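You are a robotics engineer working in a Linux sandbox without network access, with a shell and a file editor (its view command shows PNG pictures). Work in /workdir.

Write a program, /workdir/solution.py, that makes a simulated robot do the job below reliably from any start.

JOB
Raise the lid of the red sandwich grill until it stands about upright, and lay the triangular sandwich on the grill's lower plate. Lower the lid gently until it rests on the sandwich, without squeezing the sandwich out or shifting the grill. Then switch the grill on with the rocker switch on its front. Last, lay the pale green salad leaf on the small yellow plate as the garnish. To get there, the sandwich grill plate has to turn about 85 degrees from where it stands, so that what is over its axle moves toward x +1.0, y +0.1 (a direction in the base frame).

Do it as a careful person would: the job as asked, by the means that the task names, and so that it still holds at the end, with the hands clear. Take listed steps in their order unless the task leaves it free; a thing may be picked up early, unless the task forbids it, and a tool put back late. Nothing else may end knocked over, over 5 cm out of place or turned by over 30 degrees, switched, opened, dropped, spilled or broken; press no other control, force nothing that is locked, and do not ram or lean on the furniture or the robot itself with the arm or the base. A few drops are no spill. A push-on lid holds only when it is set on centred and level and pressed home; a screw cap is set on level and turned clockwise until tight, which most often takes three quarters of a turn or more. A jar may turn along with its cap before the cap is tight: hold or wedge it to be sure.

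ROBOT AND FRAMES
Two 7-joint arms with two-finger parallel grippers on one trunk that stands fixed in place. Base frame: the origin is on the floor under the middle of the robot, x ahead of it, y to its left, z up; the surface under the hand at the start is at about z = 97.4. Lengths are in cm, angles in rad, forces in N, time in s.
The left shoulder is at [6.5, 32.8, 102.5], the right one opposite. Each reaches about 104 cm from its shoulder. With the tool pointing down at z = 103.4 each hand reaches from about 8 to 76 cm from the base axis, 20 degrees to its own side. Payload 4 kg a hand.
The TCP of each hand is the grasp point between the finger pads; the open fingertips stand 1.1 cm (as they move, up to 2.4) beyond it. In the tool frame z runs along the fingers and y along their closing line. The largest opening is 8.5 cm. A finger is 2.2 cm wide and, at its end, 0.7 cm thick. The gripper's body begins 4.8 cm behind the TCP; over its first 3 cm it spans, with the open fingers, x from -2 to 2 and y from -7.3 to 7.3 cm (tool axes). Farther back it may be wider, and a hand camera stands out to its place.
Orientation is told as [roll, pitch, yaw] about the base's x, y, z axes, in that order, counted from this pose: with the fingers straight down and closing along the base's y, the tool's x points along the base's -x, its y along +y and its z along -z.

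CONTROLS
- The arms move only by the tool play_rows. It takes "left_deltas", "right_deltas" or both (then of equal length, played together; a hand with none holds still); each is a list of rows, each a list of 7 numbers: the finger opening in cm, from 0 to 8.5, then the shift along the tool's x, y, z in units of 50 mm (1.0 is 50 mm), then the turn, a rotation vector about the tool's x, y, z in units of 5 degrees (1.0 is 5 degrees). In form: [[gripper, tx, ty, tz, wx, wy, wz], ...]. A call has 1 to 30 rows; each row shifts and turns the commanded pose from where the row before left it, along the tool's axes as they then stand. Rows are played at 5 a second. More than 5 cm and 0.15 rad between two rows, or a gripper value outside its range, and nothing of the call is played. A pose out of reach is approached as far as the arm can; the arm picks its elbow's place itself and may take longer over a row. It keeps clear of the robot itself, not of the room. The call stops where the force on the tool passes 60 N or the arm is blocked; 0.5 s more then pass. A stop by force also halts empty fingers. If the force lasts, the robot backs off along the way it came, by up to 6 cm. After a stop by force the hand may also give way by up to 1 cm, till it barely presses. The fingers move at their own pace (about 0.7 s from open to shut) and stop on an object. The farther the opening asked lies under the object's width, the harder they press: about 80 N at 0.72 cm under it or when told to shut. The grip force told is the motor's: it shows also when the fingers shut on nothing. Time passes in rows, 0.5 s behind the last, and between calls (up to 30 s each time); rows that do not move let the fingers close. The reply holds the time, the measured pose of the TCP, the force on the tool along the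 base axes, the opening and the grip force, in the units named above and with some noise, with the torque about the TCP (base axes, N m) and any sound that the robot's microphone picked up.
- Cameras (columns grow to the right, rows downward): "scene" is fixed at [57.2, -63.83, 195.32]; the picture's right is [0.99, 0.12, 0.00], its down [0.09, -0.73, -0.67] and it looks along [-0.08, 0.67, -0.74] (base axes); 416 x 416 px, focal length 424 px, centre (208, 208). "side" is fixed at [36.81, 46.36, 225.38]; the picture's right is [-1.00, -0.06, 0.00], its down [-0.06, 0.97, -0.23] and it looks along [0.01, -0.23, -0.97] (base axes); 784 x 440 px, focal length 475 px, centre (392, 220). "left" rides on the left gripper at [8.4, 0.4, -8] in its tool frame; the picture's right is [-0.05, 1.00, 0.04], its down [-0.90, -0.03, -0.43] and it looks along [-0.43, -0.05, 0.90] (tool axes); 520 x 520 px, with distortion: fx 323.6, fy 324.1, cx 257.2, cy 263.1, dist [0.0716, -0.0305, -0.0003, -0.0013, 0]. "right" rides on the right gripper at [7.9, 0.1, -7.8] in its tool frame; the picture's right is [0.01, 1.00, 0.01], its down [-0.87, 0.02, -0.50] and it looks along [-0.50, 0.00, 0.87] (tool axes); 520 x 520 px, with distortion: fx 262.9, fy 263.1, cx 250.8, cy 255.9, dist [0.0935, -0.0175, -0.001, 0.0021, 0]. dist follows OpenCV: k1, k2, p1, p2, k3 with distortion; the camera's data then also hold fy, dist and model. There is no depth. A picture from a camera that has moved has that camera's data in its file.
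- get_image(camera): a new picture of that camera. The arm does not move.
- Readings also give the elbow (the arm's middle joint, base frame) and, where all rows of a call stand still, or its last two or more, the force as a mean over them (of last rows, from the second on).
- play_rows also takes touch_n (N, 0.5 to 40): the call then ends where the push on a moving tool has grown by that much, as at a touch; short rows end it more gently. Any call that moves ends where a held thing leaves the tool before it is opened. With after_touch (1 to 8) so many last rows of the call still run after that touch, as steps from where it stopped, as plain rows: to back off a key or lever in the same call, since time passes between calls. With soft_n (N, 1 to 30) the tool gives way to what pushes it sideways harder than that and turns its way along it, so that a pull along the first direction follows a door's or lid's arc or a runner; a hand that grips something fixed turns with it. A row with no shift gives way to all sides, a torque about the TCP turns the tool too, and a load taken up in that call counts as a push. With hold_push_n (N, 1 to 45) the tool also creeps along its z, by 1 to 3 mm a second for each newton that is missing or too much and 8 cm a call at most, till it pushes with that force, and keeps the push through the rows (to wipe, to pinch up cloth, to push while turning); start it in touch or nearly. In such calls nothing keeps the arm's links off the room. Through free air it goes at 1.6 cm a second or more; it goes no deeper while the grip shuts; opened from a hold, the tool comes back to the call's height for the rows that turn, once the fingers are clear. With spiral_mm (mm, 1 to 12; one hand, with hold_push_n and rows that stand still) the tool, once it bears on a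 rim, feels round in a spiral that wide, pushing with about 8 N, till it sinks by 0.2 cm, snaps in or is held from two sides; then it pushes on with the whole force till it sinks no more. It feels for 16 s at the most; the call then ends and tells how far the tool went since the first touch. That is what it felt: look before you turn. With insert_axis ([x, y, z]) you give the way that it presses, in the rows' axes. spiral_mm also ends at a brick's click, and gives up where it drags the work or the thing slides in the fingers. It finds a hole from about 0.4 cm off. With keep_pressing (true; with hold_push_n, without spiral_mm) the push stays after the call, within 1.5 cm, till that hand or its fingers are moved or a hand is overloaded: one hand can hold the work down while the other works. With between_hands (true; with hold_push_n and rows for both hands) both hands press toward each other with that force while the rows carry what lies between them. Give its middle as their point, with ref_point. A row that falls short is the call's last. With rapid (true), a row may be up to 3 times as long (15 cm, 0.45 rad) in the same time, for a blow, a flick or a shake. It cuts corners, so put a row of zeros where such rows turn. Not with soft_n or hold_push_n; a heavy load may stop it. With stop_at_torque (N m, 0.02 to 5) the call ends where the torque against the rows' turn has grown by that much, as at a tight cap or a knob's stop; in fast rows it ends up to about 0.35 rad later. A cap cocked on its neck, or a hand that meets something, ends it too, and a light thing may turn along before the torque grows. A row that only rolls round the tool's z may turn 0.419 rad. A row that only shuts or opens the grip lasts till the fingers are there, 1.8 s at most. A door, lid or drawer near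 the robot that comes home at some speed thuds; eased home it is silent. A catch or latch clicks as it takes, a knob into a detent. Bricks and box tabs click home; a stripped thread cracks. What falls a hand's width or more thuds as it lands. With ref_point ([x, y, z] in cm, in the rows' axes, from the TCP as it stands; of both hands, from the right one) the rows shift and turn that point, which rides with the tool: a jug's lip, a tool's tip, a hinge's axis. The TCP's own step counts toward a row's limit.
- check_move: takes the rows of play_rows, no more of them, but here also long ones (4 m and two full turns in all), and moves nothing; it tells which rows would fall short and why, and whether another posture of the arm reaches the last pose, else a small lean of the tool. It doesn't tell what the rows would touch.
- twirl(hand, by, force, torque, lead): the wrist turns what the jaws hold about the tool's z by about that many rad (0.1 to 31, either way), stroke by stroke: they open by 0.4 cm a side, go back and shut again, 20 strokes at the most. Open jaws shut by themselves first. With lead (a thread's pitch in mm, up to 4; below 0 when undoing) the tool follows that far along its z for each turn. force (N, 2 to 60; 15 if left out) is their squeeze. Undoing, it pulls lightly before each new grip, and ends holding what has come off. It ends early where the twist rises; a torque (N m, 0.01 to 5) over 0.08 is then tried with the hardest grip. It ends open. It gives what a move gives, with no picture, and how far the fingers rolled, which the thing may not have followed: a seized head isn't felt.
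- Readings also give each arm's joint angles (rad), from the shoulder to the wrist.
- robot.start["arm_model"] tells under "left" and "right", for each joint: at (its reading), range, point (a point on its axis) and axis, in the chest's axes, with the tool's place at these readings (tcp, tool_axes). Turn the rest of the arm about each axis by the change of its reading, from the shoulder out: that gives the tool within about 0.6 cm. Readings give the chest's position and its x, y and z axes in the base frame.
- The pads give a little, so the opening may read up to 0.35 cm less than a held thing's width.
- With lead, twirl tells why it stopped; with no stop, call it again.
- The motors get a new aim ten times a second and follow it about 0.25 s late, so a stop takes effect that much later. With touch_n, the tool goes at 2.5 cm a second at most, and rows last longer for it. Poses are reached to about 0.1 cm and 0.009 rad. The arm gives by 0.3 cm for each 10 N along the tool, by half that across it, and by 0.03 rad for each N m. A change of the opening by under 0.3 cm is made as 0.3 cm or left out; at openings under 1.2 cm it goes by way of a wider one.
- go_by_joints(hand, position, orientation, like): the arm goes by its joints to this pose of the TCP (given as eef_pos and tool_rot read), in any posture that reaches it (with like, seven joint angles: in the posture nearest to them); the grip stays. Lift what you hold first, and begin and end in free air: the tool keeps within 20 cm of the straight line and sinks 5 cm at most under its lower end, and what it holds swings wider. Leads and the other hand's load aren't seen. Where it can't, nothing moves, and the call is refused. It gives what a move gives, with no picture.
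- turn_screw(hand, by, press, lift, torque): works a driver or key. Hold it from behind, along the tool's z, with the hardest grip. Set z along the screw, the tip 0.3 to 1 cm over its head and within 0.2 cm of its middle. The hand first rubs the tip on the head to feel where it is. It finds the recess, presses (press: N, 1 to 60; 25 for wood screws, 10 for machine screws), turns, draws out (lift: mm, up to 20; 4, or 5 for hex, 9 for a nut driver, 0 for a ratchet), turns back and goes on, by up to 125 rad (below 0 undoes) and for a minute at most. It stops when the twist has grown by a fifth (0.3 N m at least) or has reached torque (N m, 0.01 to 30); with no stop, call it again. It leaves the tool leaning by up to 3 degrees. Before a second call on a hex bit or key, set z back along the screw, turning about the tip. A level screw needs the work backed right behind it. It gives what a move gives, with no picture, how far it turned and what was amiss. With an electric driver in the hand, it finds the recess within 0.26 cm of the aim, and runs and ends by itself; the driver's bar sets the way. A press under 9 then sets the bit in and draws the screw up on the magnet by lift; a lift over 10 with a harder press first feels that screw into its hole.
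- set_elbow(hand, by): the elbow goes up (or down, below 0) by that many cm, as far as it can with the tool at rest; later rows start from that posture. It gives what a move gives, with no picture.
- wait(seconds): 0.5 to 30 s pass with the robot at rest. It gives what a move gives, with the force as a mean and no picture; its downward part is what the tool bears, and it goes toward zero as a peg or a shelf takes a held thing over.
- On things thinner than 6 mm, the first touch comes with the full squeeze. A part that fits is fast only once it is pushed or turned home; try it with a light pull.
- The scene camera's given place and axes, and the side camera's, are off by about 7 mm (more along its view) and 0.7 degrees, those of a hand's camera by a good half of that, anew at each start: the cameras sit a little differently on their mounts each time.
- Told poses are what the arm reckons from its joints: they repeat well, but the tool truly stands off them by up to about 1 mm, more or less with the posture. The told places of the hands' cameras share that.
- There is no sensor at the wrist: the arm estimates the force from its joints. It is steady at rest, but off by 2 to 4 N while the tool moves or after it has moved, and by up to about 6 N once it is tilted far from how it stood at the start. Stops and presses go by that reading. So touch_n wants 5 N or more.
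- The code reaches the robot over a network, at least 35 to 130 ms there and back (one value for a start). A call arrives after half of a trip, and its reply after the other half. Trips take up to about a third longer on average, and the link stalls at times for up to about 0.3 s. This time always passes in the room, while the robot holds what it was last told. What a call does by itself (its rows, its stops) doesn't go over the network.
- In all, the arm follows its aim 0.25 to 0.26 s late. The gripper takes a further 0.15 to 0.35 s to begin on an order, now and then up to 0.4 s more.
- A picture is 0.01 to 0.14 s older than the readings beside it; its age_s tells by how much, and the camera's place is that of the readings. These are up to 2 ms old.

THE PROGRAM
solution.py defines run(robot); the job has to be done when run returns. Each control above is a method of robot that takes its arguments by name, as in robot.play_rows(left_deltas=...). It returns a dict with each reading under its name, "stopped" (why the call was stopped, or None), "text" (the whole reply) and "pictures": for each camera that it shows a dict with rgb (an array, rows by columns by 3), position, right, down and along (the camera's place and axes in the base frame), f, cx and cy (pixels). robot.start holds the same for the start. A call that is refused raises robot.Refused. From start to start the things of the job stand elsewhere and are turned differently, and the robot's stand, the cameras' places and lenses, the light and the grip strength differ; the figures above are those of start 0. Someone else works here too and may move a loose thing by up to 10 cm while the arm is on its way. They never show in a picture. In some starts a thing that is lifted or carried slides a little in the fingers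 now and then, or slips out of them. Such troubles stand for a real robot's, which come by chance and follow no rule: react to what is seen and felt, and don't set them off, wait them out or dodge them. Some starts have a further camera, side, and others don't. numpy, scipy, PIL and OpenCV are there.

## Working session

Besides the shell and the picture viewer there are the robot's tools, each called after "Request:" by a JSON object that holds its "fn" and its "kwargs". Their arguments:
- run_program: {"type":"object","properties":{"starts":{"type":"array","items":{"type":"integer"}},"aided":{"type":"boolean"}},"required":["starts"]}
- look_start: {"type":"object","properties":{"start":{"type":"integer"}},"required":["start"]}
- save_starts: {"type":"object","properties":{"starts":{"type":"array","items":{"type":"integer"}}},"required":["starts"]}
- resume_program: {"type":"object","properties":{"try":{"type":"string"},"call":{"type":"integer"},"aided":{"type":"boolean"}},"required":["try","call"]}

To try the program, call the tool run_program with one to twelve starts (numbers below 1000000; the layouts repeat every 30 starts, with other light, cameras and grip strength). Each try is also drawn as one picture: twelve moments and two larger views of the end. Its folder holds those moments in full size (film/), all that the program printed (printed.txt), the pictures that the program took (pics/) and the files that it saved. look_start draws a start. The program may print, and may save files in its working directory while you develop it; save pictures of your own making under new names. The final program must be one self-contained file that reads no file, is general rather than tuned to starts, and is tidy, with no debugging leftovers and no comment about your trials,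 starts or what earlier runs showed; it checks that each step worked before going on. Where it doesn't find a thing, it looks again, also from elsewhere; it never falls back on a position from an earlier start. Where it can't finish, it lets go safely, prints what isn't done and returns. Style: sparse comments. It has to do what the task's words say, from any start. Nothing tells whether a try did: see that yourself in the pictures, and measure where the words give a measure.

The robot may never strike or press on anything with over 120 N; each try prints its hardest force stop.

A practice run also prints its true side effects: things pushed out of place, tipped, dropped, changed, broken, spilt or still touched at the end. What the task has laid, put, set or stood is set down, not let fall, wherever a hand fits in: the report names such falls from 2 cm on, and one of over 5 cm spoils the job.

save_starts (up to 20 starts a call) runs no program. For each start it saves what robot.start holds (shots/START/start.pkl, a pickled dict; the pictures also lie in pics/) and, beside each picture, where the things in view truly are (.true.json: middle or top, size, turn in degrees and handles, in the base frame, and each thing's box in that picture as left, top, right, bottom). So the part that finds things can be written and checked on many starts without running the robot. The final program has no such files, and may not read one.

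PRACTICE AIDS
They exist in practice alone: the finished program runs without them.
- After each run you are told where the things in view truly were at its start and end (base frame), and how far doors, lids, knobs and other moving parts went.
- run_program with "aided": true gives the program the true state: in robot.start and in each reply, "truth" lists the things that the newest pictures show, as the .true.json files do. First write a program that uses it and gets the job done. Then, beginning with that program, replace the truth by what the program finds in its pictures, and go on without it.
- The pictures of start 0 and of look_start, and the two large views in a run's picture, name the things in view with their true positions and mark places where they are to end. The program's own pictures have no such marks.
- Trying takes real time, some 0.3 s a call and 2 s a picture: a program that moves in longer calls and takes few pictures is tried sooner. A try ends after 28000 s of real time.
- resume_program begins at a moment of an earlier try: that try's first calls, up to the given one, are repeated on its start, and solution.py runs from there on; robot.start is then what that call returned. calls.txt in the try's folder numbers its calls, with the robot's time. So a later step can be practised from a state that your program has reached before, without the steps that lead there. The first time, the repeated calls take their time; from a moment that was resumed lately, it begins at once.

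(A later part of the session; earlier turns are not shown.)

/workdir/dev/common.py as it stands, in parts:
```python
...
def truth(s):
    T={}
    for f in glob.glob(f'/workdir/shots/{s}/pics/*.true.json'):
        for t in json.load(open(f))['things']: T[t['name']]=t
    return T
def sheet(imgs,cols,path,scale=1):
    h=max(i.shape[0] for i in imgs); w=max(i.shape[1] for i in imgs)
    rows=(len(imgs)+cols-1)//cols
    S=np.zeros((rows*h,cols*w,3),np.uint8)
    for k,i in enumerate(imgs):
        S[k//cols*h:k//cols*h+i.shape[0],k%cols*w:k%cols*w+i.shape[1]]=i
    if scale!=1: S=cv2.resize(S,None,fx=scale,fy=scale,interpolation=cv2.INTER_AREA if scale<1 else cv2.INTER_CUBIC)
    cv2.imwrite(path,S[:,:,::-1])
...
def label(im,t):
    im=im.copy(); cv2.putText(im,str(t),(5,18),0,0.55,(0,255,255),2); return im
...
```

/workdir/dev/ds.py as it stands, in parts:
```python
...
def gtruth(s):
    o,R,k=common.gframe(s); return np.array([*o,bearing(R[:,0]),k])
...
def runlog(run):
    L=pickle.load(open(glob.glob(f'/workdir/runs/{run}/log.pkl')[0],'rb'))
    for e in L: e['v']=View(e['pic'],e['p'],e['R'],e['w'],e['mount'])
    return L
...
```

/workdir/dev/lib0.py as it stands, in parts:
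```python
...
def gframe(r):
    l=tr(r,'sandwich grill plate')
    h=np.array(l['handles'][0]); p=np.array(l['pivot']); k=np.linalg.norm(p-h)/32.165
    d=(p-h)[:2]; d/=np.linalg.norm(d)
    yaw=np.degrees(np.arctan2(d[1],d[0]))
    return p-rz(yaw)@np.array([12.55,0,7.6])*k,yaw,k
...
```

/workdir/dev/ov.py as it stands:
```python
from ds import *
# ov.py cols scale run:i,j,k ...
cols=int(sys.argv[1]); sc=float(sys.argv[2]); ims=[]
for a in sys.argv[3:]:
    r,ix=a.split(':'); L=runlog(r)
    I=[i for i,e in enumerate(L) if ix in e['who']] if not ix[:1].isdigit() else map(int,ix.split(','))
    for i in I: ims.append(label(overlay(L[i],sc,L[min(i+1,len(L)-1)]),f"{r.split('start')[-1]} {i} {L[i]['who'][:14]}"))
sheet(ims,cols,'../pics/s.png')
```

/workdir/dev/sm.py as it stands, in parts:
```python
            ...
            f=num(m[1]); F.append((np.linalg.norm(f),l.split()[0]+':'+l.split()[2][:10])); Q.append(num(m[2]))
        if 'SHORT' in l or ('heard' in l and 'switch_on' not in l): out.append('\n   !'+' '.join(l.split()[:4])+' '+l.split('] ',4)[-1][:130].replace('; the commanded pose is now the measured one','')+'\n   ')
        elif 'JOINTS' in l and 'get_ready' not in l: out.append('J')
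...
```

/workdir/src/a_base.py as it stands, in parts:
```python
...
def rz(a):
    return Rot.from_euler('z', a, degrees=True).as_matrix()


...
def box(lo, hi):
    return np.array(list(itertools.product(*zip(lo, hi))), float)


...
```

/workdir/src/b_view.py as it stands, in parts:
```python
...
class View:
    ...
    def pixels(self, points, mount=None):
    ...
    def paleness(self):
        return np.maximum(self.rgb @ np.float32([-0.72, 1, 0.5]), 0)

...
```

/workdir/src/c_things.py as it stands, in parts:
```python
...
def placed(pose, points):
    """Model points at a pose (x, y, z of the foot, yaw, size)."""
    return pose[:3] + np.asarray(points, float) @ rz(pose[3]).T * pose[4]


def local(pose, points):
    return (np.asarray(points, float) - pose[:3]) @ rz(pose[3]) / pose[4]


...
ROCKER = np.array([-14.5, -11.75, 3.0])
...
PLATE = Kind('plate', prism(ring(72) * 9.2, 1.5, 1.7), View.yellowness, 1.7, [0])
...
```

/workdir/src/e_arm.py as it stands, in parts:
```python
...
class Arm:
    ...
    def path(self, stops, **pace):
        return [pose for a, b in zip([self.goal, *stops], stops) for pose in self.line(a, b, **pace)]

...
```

```bash
cd /workdir; grep -n " 20[6-9]\.\| 21[0-2]\." runs/011_start24/calls.txt; grep -n " 20[4-9]\." runs/011_start10/calls.txt; ls dev; grep -l -i "leaf" runs/00[1-7]*/solution.py
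```

```text
118:118 206.9 s play_rows
119:119 207.0 s get_image
120:120 208.2 s play_rows
121:121 209.4 s play_rows
122:122 211.0 s play_rows
123:123 212.1 s play_rows
118:118 205.0 s play_rows
119:119 206.0 s play_rows
120:120 208.5 s play_rows
c1.py
common.py
debug.py
ds.py
f1.py
g1.py
g2.py
g3.py
lib0.py
mk.sh
ov.py
pr.sh
s1.py
s2.py
sh.py
shape.pkl
sm.py
v1.py
v2.py
v3.py
w1.py
w2.py
x_sw.py
runs/003_start0/solution.py
runs/006_start0/solution.py
runs/007_start0/solution.py
runs/007_start2/solution.py
```

```bash
cd /workdir; cat > dev/x_leaf.py <<'E'
import numpy as np
from scipy.spatial.transform import Rotation as Rot
DOWN=np.diag([-1.,1,-1])
def run(robot):
    r=robot.start; R=Rot.from_euler('xyz',r['right_tool_rot']).as_matrix()@DOWN
    W=r['right_width']-1.97; z0=r['right_eef_pos'][2]
    def go(w,dz,n=1,**k):
        d=np.array([0,0,dz])@R/5/n
        r=robot.play_rows(right_deltas=[[w,*d.tolist(),0,0,0]]*n,**k)
        t=[t for t in r.get('truth') or [] if t['name']=='endive leaf']
        print(f"{w/W:.2f}W dz{dz} z{r['right_eef_pos'][2]-z0:.2f} w{r['right_width']} g{r['right_gripper_force']} Fz{r['right_force'][2]}",(r['stopped'] or '')[-12:],[(x['centre'][2],x.get('tilt'),x['size']) for x in t])
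    go(.92*W,0); go(.92*W,.8)
    for f in (.84,.76,.68): go(f*W,0)
    go(.68*W,1.5,2); go(.76*W,0); go(.76*W,-1.5,2); go(.92*W,0); go(.92*W,-.5); go(W+1.5,0); go(W+1.5,6,4)
E
cp dev/x_leaf.py solution.py
```

```text
(no output)
```

Request:
{"fn": "resume_program", "kwargs": {"try": "011_start24", "call": 121, "aided": true}}

```text
start 24: the program ran to its end; ended at 224 s after 12 calls; force stops 0; side effects: grill lid is still touched; picture: runs/012_start24/film.png
truly, at the start (base frame, cm): sandwich grill plate middle [63.0, 3.9, 104.5], turned to -0.0 degrees (shut 0.0, open 100.0); sandwich middle [42.8, 29.2, 97.2], turned 86.0 degrees; sandwich grill switch middle [50.1, -6.0, 97.8], turned to -7.0 degrees (shut -7.0, open 7.0); endive leaf middle [44.3, -1.8, 95.6], turned -166.0 degrees; used plate middle [34.9, -26.9, 95.9], turned -85.0 degrees; rice cooker heat dial middle [47.3, -33.6, 100.3], turned to 210.0 degrees (shut 210.0, open 0.0); rice cup middle [37.8, -44.5, 99.3], turned -110.0 degrees; toaster oven temperature dial middle [56.5, 37.7, 114.7], turned to 0.0 degrees (shut 0.0, open 270.0); toaster oven timer dial middle [56.5, 37.7, 104.5], turned to 0.0 degrees (shut 0.0, open 270.0); rice cooker lid middle [60.6, -35.1, 117.0], turned -97.0 degrees; rice cooker middle [60.6, -35.1, 104.7], turned -97.0 degrees; toaster oven door middle [60.6, 60.0, 109.7], turned to -0.0 degrees (shut 0.0, open 88.0); can cupboard drawer middle [50.0, 22.5, 80.0], slid to 0.0 (shut 0.0, open 42.0); bread roll middle [49.0, 68.0, 97.3]; sandwich grill middle [65.4, 3.7, 98.4], turned -97.0 degrees
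truly, at the end (base frame, cm): sandwich grill plate middle [64.9, 3.7, 109.7], turned to 21.8 degrees (shut 0.0, open 100.0); sandwich middle [63.2, 5.2, 103.2]; sandwich grill switch middle [50.2, -6.0, 97.7], turned to 7.0 degrees (shut -7.0, open 7.0); endive leaf middle [45.7, -2.6, 95.6], turned -166.0 degrees; used plate middle [34.9, -26.9, 95.9], turned -85.0 degrees; sandwich grill middle [65.5, 3.7, 98.4], turned -96.0 degrees; toaster oven temperature dial middle [56.5, 37.7, 114.7], turned to 0.0 degrees (shut 0.0, open 270.0); rice cooker heat dial middle [47.3, -33.6, 100.3], turned to 210.0 degrees (shut 210.0, open 0.0); toaster oven door middle [60.6, 60.0, 109.7], turned to -0.0 degrees (shut 0.0, open 88.0); toaster oven timer dial middle [56.5, 37.7, 104.5], turned to 0.0 degrees (shut 0.0, open 270.0); can cupboard drawer middle [50.0, 22.5, 80.0], slid to 0.0 (shut 0.0, open 42.0); bread roll middle [49.0, 67.8, 97.7], turned -93.0 degrees; rice cooker middle [60.6, -35.1, 104.7], turned -97.0 degrees; rice cooker lid middle [60.6, -35.1, 117.0], turned -97.0 degrees; sandwich grill cord middle [84.3, -9.5, 99.1]; rice cup middle [37.8, -44.5, 99.3], turned -110.0 degrees
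truly, parts that move: sandwich grill plate turns from 0 (shut) to 100 (open) degrees: -0 at the start, -0 to 100 on the way, 21.8 at the end; sandwich grill switch turns from -7 (shut) to 7 (open) degrees: -7 at the start, -7 to 7 on the way, 7 at the end; rice cooker heat dial turns from 210 (shut) to 0 (open) degrees: 210 at the start, 210 to 210 on the way, 210 at the end; toaster oven temperature dial turns from 0 (shut) to 270 (open) degrees: 0 at the start, 0 to 0 on the way, 0 at the end; toaster oven timer dial turns from 0 (shut) to 270 (open) degrees: 0 at the start, 0 to 0 on the way, 0 at the end; toaster oven door turns from 0 (shut) to 88 (open) degrees: -0 at the start, -0 to -0 on the way, -0 at the end; can cupboard drawer slides from 0 (shut) to 420 (open) mm: 0 at the start, 0 to 0 on the way, 0 at the end
0.92W dz0 z0.28 w4.51 g4.9 Fz3.7  [(95.7, 0, [4.7, 12.6, 1.7])]
0.92W dz0.8 z0.87 w4.45 g0.3 Fz-0.9  [(96.2, 1, [4.7, 12.6, 1.7])]
0.84W dz0 z0.87 w4.08 g0.9 Fz-0.9  [(96.0, 0, [4.7, 12.6, 1.7])]
0.76W dz0 z0.98 w3.71 g2.4 Fz2.1  [(96.0, 0, [4.7, 12.6, 1.7])]
0.68W dz0 z1.26 w3.33 g1.2 Fz0.0 measured one [(96.1, 0, [4.7, 12.6, 1.7])]
0.68W dz1.5 z2.75 w3.33 g0.6 Fz-2.1  [(97.4, 7, [4.7, 12.6, 1.7])]
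0.76W dz0 z2.75 w3.71 g0.4 Fz-2.1  [(97.6, 7, [4.7, 12.6, 1.7])]
0.76W dz-1.5 z1.18 w3.71 g1.3 Fz-0.6  [(96.1, 6, [4.7, 12.6, 1.7])]
0.92W dz0 z1.18 w4.51 g0.8 Fz-0.7  [(96.5, 9, [4.7, 12.6, 1.7])]
0.92W dz-0.5 z0.70 w4.51 g0.2 Fz0.2  [(96.0, 8, [4.7, 12.6, 1.7])]
1.31W dz0 z0.69 w6.43 g0.1 Fz0.3  [(95.6, 0, [4.7, 12.6, 1.7])]
1.31W dz6 z6.54 w6.4 g0.0 Fz-6.6  [(95.6, 0, [4.7, 12.6, 1.7])]
```

Request:
{"fn": "resume_program", "kwargs": {"try": "011_start10", "call": 119, "aided": true}}

```text
start 10: the program ran to its end; ended at 219 s after 12 calls; force stops 0; side effects: none; picture: runs/013_start10/film.png
truly, at the start (base frame, cm): sandwich grill plate middle [67.9, 7.8, 93.6], turned to -0.0 degrees (shut 0.0, open 100.0); sandwich middle [52.9, 34.7, 87.0], turned -123.0 degrees; sandwich grill switch middle [57.5, -2.7, 87.5], turned to -7.0 degrees (shut -7.0, open 7.0); endive leaf middle [43.1, 0.5, 85.5], turned -149.0 degrees; used plate middle [42.9, -18.6, 85.8], turned 55.0 degrees; toaster oven temperature dial middle [58.1, 37.4, 102.9], turned to 0.0 degrees (shut 0.0, open 270.0); rice cup middle [42.3, -38.3, 88.9], turned -130.0 degrees; toaster oven timer dial middle [58.1, 37.4, 93.7], turned to 0.0 degrees (shut 0.0, open 270.0); rice cooker heat dial middle [58.2, -27.9, 89.8], turned to 210.0 degrees (shut 210.0, open 0.0); rice cooker lid middle [70.4, -27.7, 105.0], turned -89.0 degrees; toaster oven door middle [59.1, 58.0, 98.3], turned to -0.0 degrees (shut 0.0, open 88.0); popping corn cup middle [63.8, -46.8, 88.9], turned -140.0 degrees; rice cooker middle [70.4, -27.7, 93.8], turned -89.0 degrees; bread roll middle [47.4, 66.8, 87.1]
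truly, at the end (base frame, cm): sandwich grill plate middle [68.6, 7.8, 96.2], turned to 11.4 degrees (shut 0.0, open 100.0); sandwich middle [66.6, 9.0, 92.2]; sandwich grill switch middle [57.5, -2.7, 87.5], turned to 7.0 degrees (shut -7.0, open 7.0); endive leaf middle [43.3, 0.5, 85.5], turned -150.0 degrees; used plate middle [42.9, -18.6, 85.8], turned 55.0 degrees; sandwich grill middle [70.1, 7.8, 88.1], turned -89.0 degrees; rice cooker heat dial middle [58.2, -27.9, 89.8], turned to 210.0 degrees (shut 210.0, open 0.0); can cupboard drawer middle [54.1, 23.0, 71.4], slid to 0.0 (shut 0.0, open 38.1); toaster oven temperature dial middle [58.1, 37.4, 102.9], turned to 0.0 degrees (shut 0.0, open 270.0); toaster oven door middle [59.1, 58.0, 98.3], turned to -0.0 degrees (shut 0.0, open 88.0); rice cooker middle [70.4, -27.7, 93.8], turned -89.0 degrees; rice cup middle [42.3, -38.3, 88.9], turned -130.0 degrees; toaster oven timer dial middle [58.1, 37.4, 93.7], turned to 0.0 degrees (shut 0.0, open 270.0); rice cooker lid middle [70.4, -27.7, 105.0], turned -89.0 degrees; bread roll middle [47.5, 66.7, 87.4], turned -53.0 degrees
truly, parts that move: sandwich grill plate turns from 0 (shut) to 100 (open) degrees: -0 at the start, -0 to 100 on the way, 11.4 at the end; sandwich grill switch turns from -7 (shut) to 7 (open) degrees: -7 at the start, -7 to 7 on the way, 7 at the end; toaster oven temperature dial turns from 0 (shut) to 270 (open) degrees: 0 at the start, 0 to 0 on the way, 0 at the end; toaster oven timer dial turns from 0 (shut) to 270 (open) degrees: 0 at the start, 0 to 0 on the way, 0 at the end; rice cooker heat dial turns from 210 (shut) to 0 (open) degrees: 210 at the start, 210 to 210 on the way, 210 at the end; toaster oven door turns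 from 0 (shut) to 88 (open) degrees: -0 at the start, -0 to -0 on the way, -0 at the end; can cupboard drawer slides from 0 (shut) to 381 (open) mm: 0 at the start, 0 to 0 on the way, 0 at the end
0.92W dz0 z0.20 w3.76 g4.2 Fz3.7  [(85.6, 0, [3.9, 10.5, 1.4])]
0.92W dz0.8 z0.82 w3.68 g0.4 Fz-0.5  [(86.2, 0, [3.9, 10.5, 1.4])]
0.84W dz0 z0.80 w3.28 g0.9 Fz-0.5  [(85.9, 0, [3.9, 10.5, 1.4])]
0.76W dz0 z0.80 w3.0 g1.1 Fz-0.5  [(85.8, 0, [3.9, 10.5, 1.4])]
0.68W dz0 z0.83 w2.6 g1.2 Fz0.6  [(85.8, 0, [3.9, 10.5, 1.4])]
0.68W dz1.5 z2.30 w2.6 g0.8 Fz-1.4  [(87.3, 0, [3.9, 10.5, 1.4])]
0.76W dz0 z2.29 w3.04 g0.6 Fz-1.2  [(87.3, 1, [3.9, 10.5, 1.4])]
0.76W dz-1.5 z0.79 w3.04 g0.9 Fz0.1  [(85.9, 1, [3.9, 10.5, 1.4])]
0.92W dz0 z0.80 w3.64 g0.5 Fz0.0  [(86.1, 1, [3.9, 10.5, 1.4])]
0.92W dz-0.5 z0.34 w3.64 g0.2 Fz0.1  [(85.7, 1, [3.9, 10.5, 1.4])]
1.38W dz0 z0.34 w5.56 g0.1 Fz0.1  [(85.5, 0, [3.9, 10.5, 1.4])]
1.38W dz6 z6.32 w5.56 g0.0 Fz0.4  [(85.5, 0, [3.9, 10.5, 1.4])]
```

```bash
cd /workdir/dev; cat > l1.py <<'E'
from ds import *
ims=[]
for r,I in (('011_start10',(24,27,28,35)),('011_start24',(-1,)),('011_start29',(-1,))):
    L=runlog(r)
    for i in I:
        e=L[i]; v=e['v']; c=v.pixels(e['things']['plate'][:3])[0].astype(int); 
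        rad=int(np.ptp(v.pixels(placed(e['things']['plate'],PLATE.points))[:,0])*.6)
        def crop(im): 
            im=cv2.copyMakeBorder(im,400,400,400,400,0); return cv2.resize(im[c[1]+400-rad:c[1]+400+rad,c[0]+400-rad:c[0]+400+rad],(230,230))
        ims+= [label(crop(v.rgb.astype(np.uint8)),f'{r[-2:]} {i}'),crop(np.repeat(np.clip(v.paleness()*1.3,0,255).astype(np.uint8)[...,None],3,2))]
sheet(ims,6,'../pics/s.png')
E
python3 l1.py
```

```text
(no output)
```

View /workdir/pics/s.png

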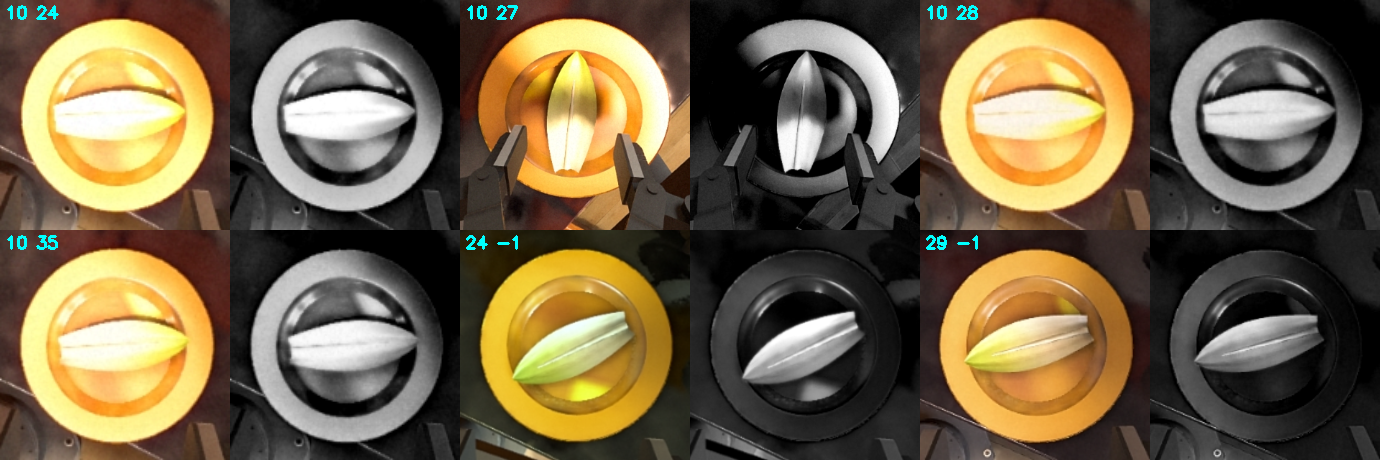

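```bash
cd /workdir; awk '/\* plan_press/{f=1} /\* switch_on/{f=0} f' runs/011_start29/printed.txt | sed 's/  */ /g; s/q \[[^]]*\]//; s/; the commanded pose is now the measured one//; s/ r [a-z_<]* / /; s/w0[^ ]*//' | cut -c1-200; grep "fit change_hands\|fit find_grill" runs/011_start29/printed.txt; python3 -c "
import sys; sys.path.insert(0,'dev'); import common
print(common.gframe(29)); T=common.truth(29); print(T['sandwich grill switch'] if isinstance(T,dict) else [t for t in T if 'switch' in t['name']])"; for s in 22 24; do awk '/\* plan_press/{f=1} /\* switch_on/{f=0} f' runs/011_start$s/printed.txt | sed 's/  */ /g; s/q \[[^]]*\]//; s/; the commanded pose is now the measured one//; s/ r [a-z_<]* / /; s/w0[^ ]*//' | cut -c1-200 | grep -v "VIEW\|lamp"; done
```

```text
* plan_press (array([ 55.91, -5.17, 102.74]), 'tilt45 head11 tw146')
 164 [ 40.87 -12.39 125.11] e [ 0.06 -0.03 0.04]  F [ 1.8 0.6 -0.7] 
 167 [ 50.88 -4.87 104.2 ] e [-0.05 -0.08 -0.04]  F [ 1.2 0.3 -0.2] 
 168 [ 54.73 -5.14 102.74] e [ 0.02 -0.06 0. ]  F [-0.3 0.1 -0.5] 
 169 [ 54.64 -5.02 102.72] e [-0.07 0.06 -0.02]  F [ 0.6 0.2 -0.6] 
 VIEW 15 switch_on<_run_code<_run_m
* lamp_glow 50.0
 170 [ 55.41 -5.15 102.72] e [-0. -0.01 -0.02]  F [ 0. 0.5 -1.1] 
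 171 [ 55.5 -5.07 102.71] e [-0.04 0.08 -0.03]  F [-0.6 0.4 -0.8] 
 172 [ 55.62 -5.06 102.71] e [-0.05 0.1 -0.03]  F [-0.4 0.7 -0.8] 
 172 [ 55.74 -5.14 102.7 ] e [-0.06 0.03 -0.04]  F [-0.3 0.4 -0.7] 
 173 [ 55.93 -5.1 102.7 ] e [-0. 0.08 -0.04]  F [-0.9 0.2 -1.1] 
 174 [ 56. -5.15 102.65] e [-0.06 0.04 -0.09]  F [-2.2 0.7 -1.2] 
 175 [ 56.05 -5.16 102.66] e [-0.14 0.04 -0.08]  F [-5.2 -0.5 -0.5] 
 176 [ 56.06 -5.18 102.67] e [-0.26 0.03 -0.07]  F [-6.5 -0.7 0. ] 
 176 [ 56.14 -5.22 102.68] e [-0.31 -0. -0.06]  F [-8.6 -0.3 -0.6] 
 177 [ 56.16 -5.22 102.68] e [-0.42 0.01 -0.06]  F [-10.8 -1.5 1. ] 
 178 [ 54.74 -5.05 102.75] e [0.03 0.03 0.01]  F [ 1.2 -0.2 1.1] 
 VIEW 16 switch_on<_run_code<_run_m
* lamp_glow 44.0
 179 [ 50.91 -4.83 104.18] e [-0.02 -0.04 -0.06]  F [-0.1 0.1 -0.5] 
 181 [ 46.57 -5.49 125.67] e [0.03 0.05 0. ]  F [ 0.4 0.6 -2.6] 
 VIEW 17 look<look_at_grill<check_g
 fit refit_grill< [74.57 5.75 99.65 -4.55 1.02 12.52] k1.017 m0.94 v0.50 
 fit refit_grill< [74.56 5.75 99.65 -4.52 1.02 12.58] k1.017 m0.94 v0.50 
 fit refit_grill< [74.56 5.75 99.65 -4.5 1.02 12.63] k1.017 m0.94 v0.50 
* plan_press (array([ 55.99, -5.16, 102.76]), 'tilt40 head11 tw146')
 182 [ 46.56 -5.48 125.67] e [0.02 0.06 0. ]  F [ 0.6 0. -2.6] 
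 184 [ 50.98 -4.76 104.29] e [-0.02 0.02 0.03]  F [1. 0.7 0. ] 
 186 [ 54.77 -5.11 102.75] e [-0.02 -0.04 -0.01]  F [ 0.2 0.7 -0.3] 
 186 [ 54.75 -5.07 102.77] e [-0.04 -0. 0.01]  F [ 0.8 0.1 -0.5] 
 VIEW 18 switch_on<_run_code<_run_m
* lamp_glow 62.0
 187 [ 55.47 -5.08 102.74] e [-0.02 0.04 -0.02]  F [0.7 1.7 0.2] 
 188 [ 55.58 -5.09 102.77] e [-0.04 0.04 0.01]  F [0.2 1.4 0.4] 
 189 [ 55.67 -5.04 102.74] e [-0.08 0.1 -0.02]  F [-0.2 1.1 0.1] 
 190 [ 55.83 -5.15 102.74] e [-0.05 0. -0.02]  F [-0.6 0.8 -0.3] 
 190 [ 55.97 -5.08 102.77] e [-0.04 0.08 0.01]  F [-0.5 0.5 -0.4] 
 191 [ 56.08 -5.08 102.76] e [-0.06 0.09 0. ]  F [-0.6 0.4 -0.9] 
 192 [ 56.18 -5.13 102.74] e [-0.09 0.05 -0.02]  F [-1.5 0.2 -1.2] 
 193 [ 56.22 -5.11 102.73] e [-0.18 0.08 -0.03]  F [-3.9 -0.3 -0.7] 
 194 [ 56.24 -5.1 102.73] e [-0.29 0.1 -0.03]  F [-5.2 0.6 0.1] 
 194 [ 56.25 -5.1 102.73] e [-0.41 0.11 -0.03]  F [-6.9 0.3 0.3] 
 195 [ 56.42 -5.14 102.69] e [-0.37 0.08 -0.07]  F [-14.2 -1.9 10. ]  heard: click
 196 [ 54.75 -5.08 102.74] e [-0.04 -0.01 -0.02]  F [ 0.6 -0.6 -1.3]  gr[74.6,5.7,103.3](-94.0,0)
 VIEW 19 switch_on<_run_code<_run_m
* lamp_glow 251.0
 197 [ 50.9 -4.75 104.29] e [-0.1 0.03 0.03]  F [ 0.8 0.1 -1.8] 
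   fit find_grill<_ [74.45  5.68 99.64 -4.42  1.01  0.  ] k1.010 m0.98 v0.36 [-0.09  0.02 -0.24 -0.18 -0.06  0.03]
   fit find_grill<_ [74.57  5.67 99.65 -4.38  1.02  0.  ] k1.017 m0.98 v0.35 [-0.1   0.04 -0.45 -0.09 -0.05 -0.04]
   fit change_hands [74.5   5.81 99.59 -4.56  1.02 12.97] k1.017 m0.93 v0.36 [-0.09  0.08 -0.3  -0.09  0.25 -0.27]
(array([74.44,  5.68, 99.7 ]), array([[ 1.  ,  0.08,  0.  ],
       [-0.08,  1.  ,  0.  ],
       [ 0.  ,  0.  ,  1.  ]]), np.float64(1.0114007931074789))
* plan_press (array([47.74, 3.59, 92.85]), 'tilt50 head45 tw180')
 188 [ 35.41 -4.72 110.89] e [ 0.06 -0.05 0.02]  F [0.7 1.3 1. ] 
 194 [42.72 3.51 94.32] e [-0.02 -0.04 -0.03]  F [-0.3 2.9 2.3] 
 196 [46.44 3.65 92.79] e [-0.1 0.07 -0.06]  F [0.8 1.4 0.6] 
 196 [46.52 3.5 92.81] e [-0.02 -0.08 -0.04]  F [0. 2.1 0.3] 
 197 [47.2 3.54 92.84] e [-0.04 -0.05 -0.01]  F [-1.9 3.5 0.7] 
 198 [47.3 3.54 92.86] e [-0.07 -0.05 0.01]  F [-0.4 2.2 2.5] 
 198 [47.53 3.53 92.88] e [ 0.03 -0.06 0.03]  F [-0.4 1.4 1.2] 
 199 [47.65 3.58 92.85] e [ 0.02 -0.01 0. ]  F [0.2 1.5 1.4] 
 200 [47.73 3.59 92.85] e [-0.03 0. 0. ]  F [-0.5 0.6 1.7] 
 201 [47.77 3.56 92.84] e [-0.12 -0.03 -0.01]  F [-1.4 3.3 2. ] 
 202 [47.87 3.57 92.8 ] e [-0.15 -0.02 -0.05]  F [-3.9 1.3 1.4]  heard: click
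 202 [46.57 3.52 92.89] e [ 0.03 -0.06 0.04]  F [ 1.3 -0.2 0.9] 
 204 [42.82 3.5 94.33] e [ 0.08 -0.05 -0.02]  F [0.7 2.9 0. ] 
* plan_press (array([46.9 , -6.43, 97.95]), 'tilt40 head8 tw158')
 176 [ 32.5 -13.32 118.04] e [-0.02 -0.05 -0.02]  F [-1.1 -0.4 1.1] 
 178 [41.87 -5.87 99.38] e [-0.07 -0.02 -0.07]  F [-0.1 -1.2 1.6] 
 179 [45.66 -6.3 97.94] e [-0.05 -0.01 -0.01]  F [-0.7 -0.6 2.1]  lf[44.8,-1.9,96.1](-165.0,19)
 180 [45.62 -6.32 97.94] e [-0.09 -0.03 -0.01]  F [-0.7 -0.7 2.2]  lf[44.7,-1.9,96.0](-165.0,14)
 181 [46.33 -6.37 97.91] e [-0.07 0. -0.04]  F [-0.6 -1. 1.3]  lf[44.9,-2.1,96.1](-156.0,20)
 182 [46.55 -6.4 97.94] e [ 0.02 -0.01 -0.01]  F [-1.3 0.6 1.7]  lf[44.8,-2.2,95.9](-155.0,11)
 183 [46.65 -6.48 97.92] e [-0.01 -0.08 -0.03]  F [-1.6 0.1 1. ]  lf[44.8,-2.2,95.6](-154.0,0)
 184 [46.82 -6.44 97.93] e [ 0.03 -0.02 -0.02]  F [-1. -1.1 0.8]  lf[45.0,-2.2,95.6](-153.0,0)
 184 [46.85 -6.49 97.93] e [-0.07 -0.06 -0.02]  F [-0.3 -1.3 0.6] 
 185 [47.02 -6.47 97.92] e [-0.03 -0.02 -0.03]  F [-0.7 -0.3 0.3]  lf[45.1,-2.2,95.6](-152.0,0)
 186 [47.14 -6.5 97.92] e [-0.04 -0.04 -0.03]  F [-1.2 -0.2 0.3]  lf[45.2,-2.2,95.6](-151.0,0)
 187 [47.32 -6.49 97.94] e [ 0.01 -0.01 -0.01]  F [-2. -0.4 1.1]  lf[45.3,-2.2,95.6](-151.0,0)
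 188 [47.36 -6.49 97.92] e [-0.08 0. -0.03]  F [-3.6 -0.4 2. ]  lf[45.3,-2.2,95.6](-150.0,0)
 189 [47.38 -6.49 97.89] e [-0.19 0.02 -0.06]  F [-3.6 -0.6 2.1] 
 189 [47.57 -6.51 97.92] e [-0.13 0.01 -0.03]  F [-3.3 1.1 1.5]  heard: click lf[45.4,-2.2,95.6](-150.0,0)
 190 [45.73 -6.26 97.94] e [ 0.02 0.03 -0.01]  F [ 0.6 -0.2 1.4]  lf[44.9,-2.4,96.2](-155.0,24)
 192 [41.92 -5.86 99.35] e [-0.02 -0.01 -0.1 ]  F [ 0.2 -1. 0.6]  lf[45.0,-2.6,95.6](-172.0,0)Traceback (most recent call last):
  File "<string>", line 3, in <module>
    print(common.gframe(29)); T=common.truth(29); print(T['sandwich grill switch'] if isinstance(T,dict) else [t for t in T if 'switch' in t['name']])
                                                        ~^^^^^^^^^^^^^^^^^^^^^^^^^
KeyError: 'sandwich grill switch'
```

```bash
cd /workdir/dev; cat > p1.py <<'E'
from ds import *
import re
for r in sorted(glob.glob('/workdir/runs/'+sys.argv[1]+'*')):
    r=r.split('/')[-1]; s=int(r.split('start')[1])
    try: L=runlog(r)
    except IndexError: continue
    g=gtruth(s)
    if s==29: print(L[-1]['truth']['sandwich grill switch'],L[5]['truth']['sandwich grill switch'])
    V=[e for e in L if e['who'].startswith('switch_on')][::2]
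    for e in V:
        tips=box([-1.1,-0.7,2.4],[1.1,0.7,2.4])[::2]
        c=local(g,e['p']+tips@e['R'].T+1.2*rz(g[3])[:,0])-ROCKER
        print(r,'leaf' in e['things'] and local(g,e['things']['leaf'][:3])[:2],local(g,e['truth']['endive leaf']['centre'])[:2],*c[np.argsort(-c[:,0])])
E
python3 p1.py 01; python3 ov.py 3 0.85 011_start29:15,18 011_start24:15
```

```text
010_start0 [-29.84 -10.8 ] [-30.2  -10.79] [ 0.48 -0.08 -0.61] [ 0.31 -1.22 -1.4 ] [-1.45  0.7  -1.31] [-1.63 -0.45 -2.1 ]
010_start3 [-31.87 -16.68] [-31.73 -16.67] [ 0.43 -0.18 -0.88] [0.43 0.94 0.24] [-1.59  0.84 -1.91] [-1.6   1.96 -0.79]
011_start10 [-30.99  -7.73] [-31.04  -7.8 ] [-0.51  0.28 -0.57] [-0.85  1.54  0.36] [-2.48  0.82 -2.03] [-2.82  2.08 -1.1 ]
011_start22 False [-38.31   2.54] [-0.4   0.15 -0.83] [-0.67  1.41  0.01] [-2.38  0.59 -2.13] [-2.65  1.85 -1.29]
011_start24 [-20.99  -7.95] [-20.64  -8.15] [-0.9  -0.12 -0.89] [-1.12 -1.48 -1.36] [-2.65  0.59 -2.16] [-2.87 -0.76 -2.62]
{'name': 'sandwich grill switch', 'centre': [58.9, -5.1, 102.7], 'handles': [[58.8, -5.1, 101.9]], 'moves': 'turns', 'axis': [-0.07, -1.0, 0.0], 'pivot': [59.1, -5.1, 102.7], 'now': 7.0, 'shut_open': [-7.0, 7.0]} {'name': 'sandwich grill switch', 'centre': [58.8, -5.0, 102.7], 'handles': [[58.5, -5.0, 101.9]], 'moves': 'turns', 'axis': [-0.08, -1.0, 0.0], 'pivot': [59.0, -5.0, 102.7], 'now': -7.0, 'shut_open': [-7.0, 7.0]}
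011_start29 [-27.49  -4.35] [-27.26  -4.56] [-0.47  0.1  -0.79] [-0.88 -1.03 -1.49] [-1.91  1.3  -1.88] [-2.33  0.18 -2.58]
011_start29 [-27.49  -4.35] [-27.26  -4.56] [-0.43  0.02 -0.96] [-0.9  -1.11 -1.6 ] [-1.96  1.21 -1.96] [-2.43  0.08 -2.59]
```

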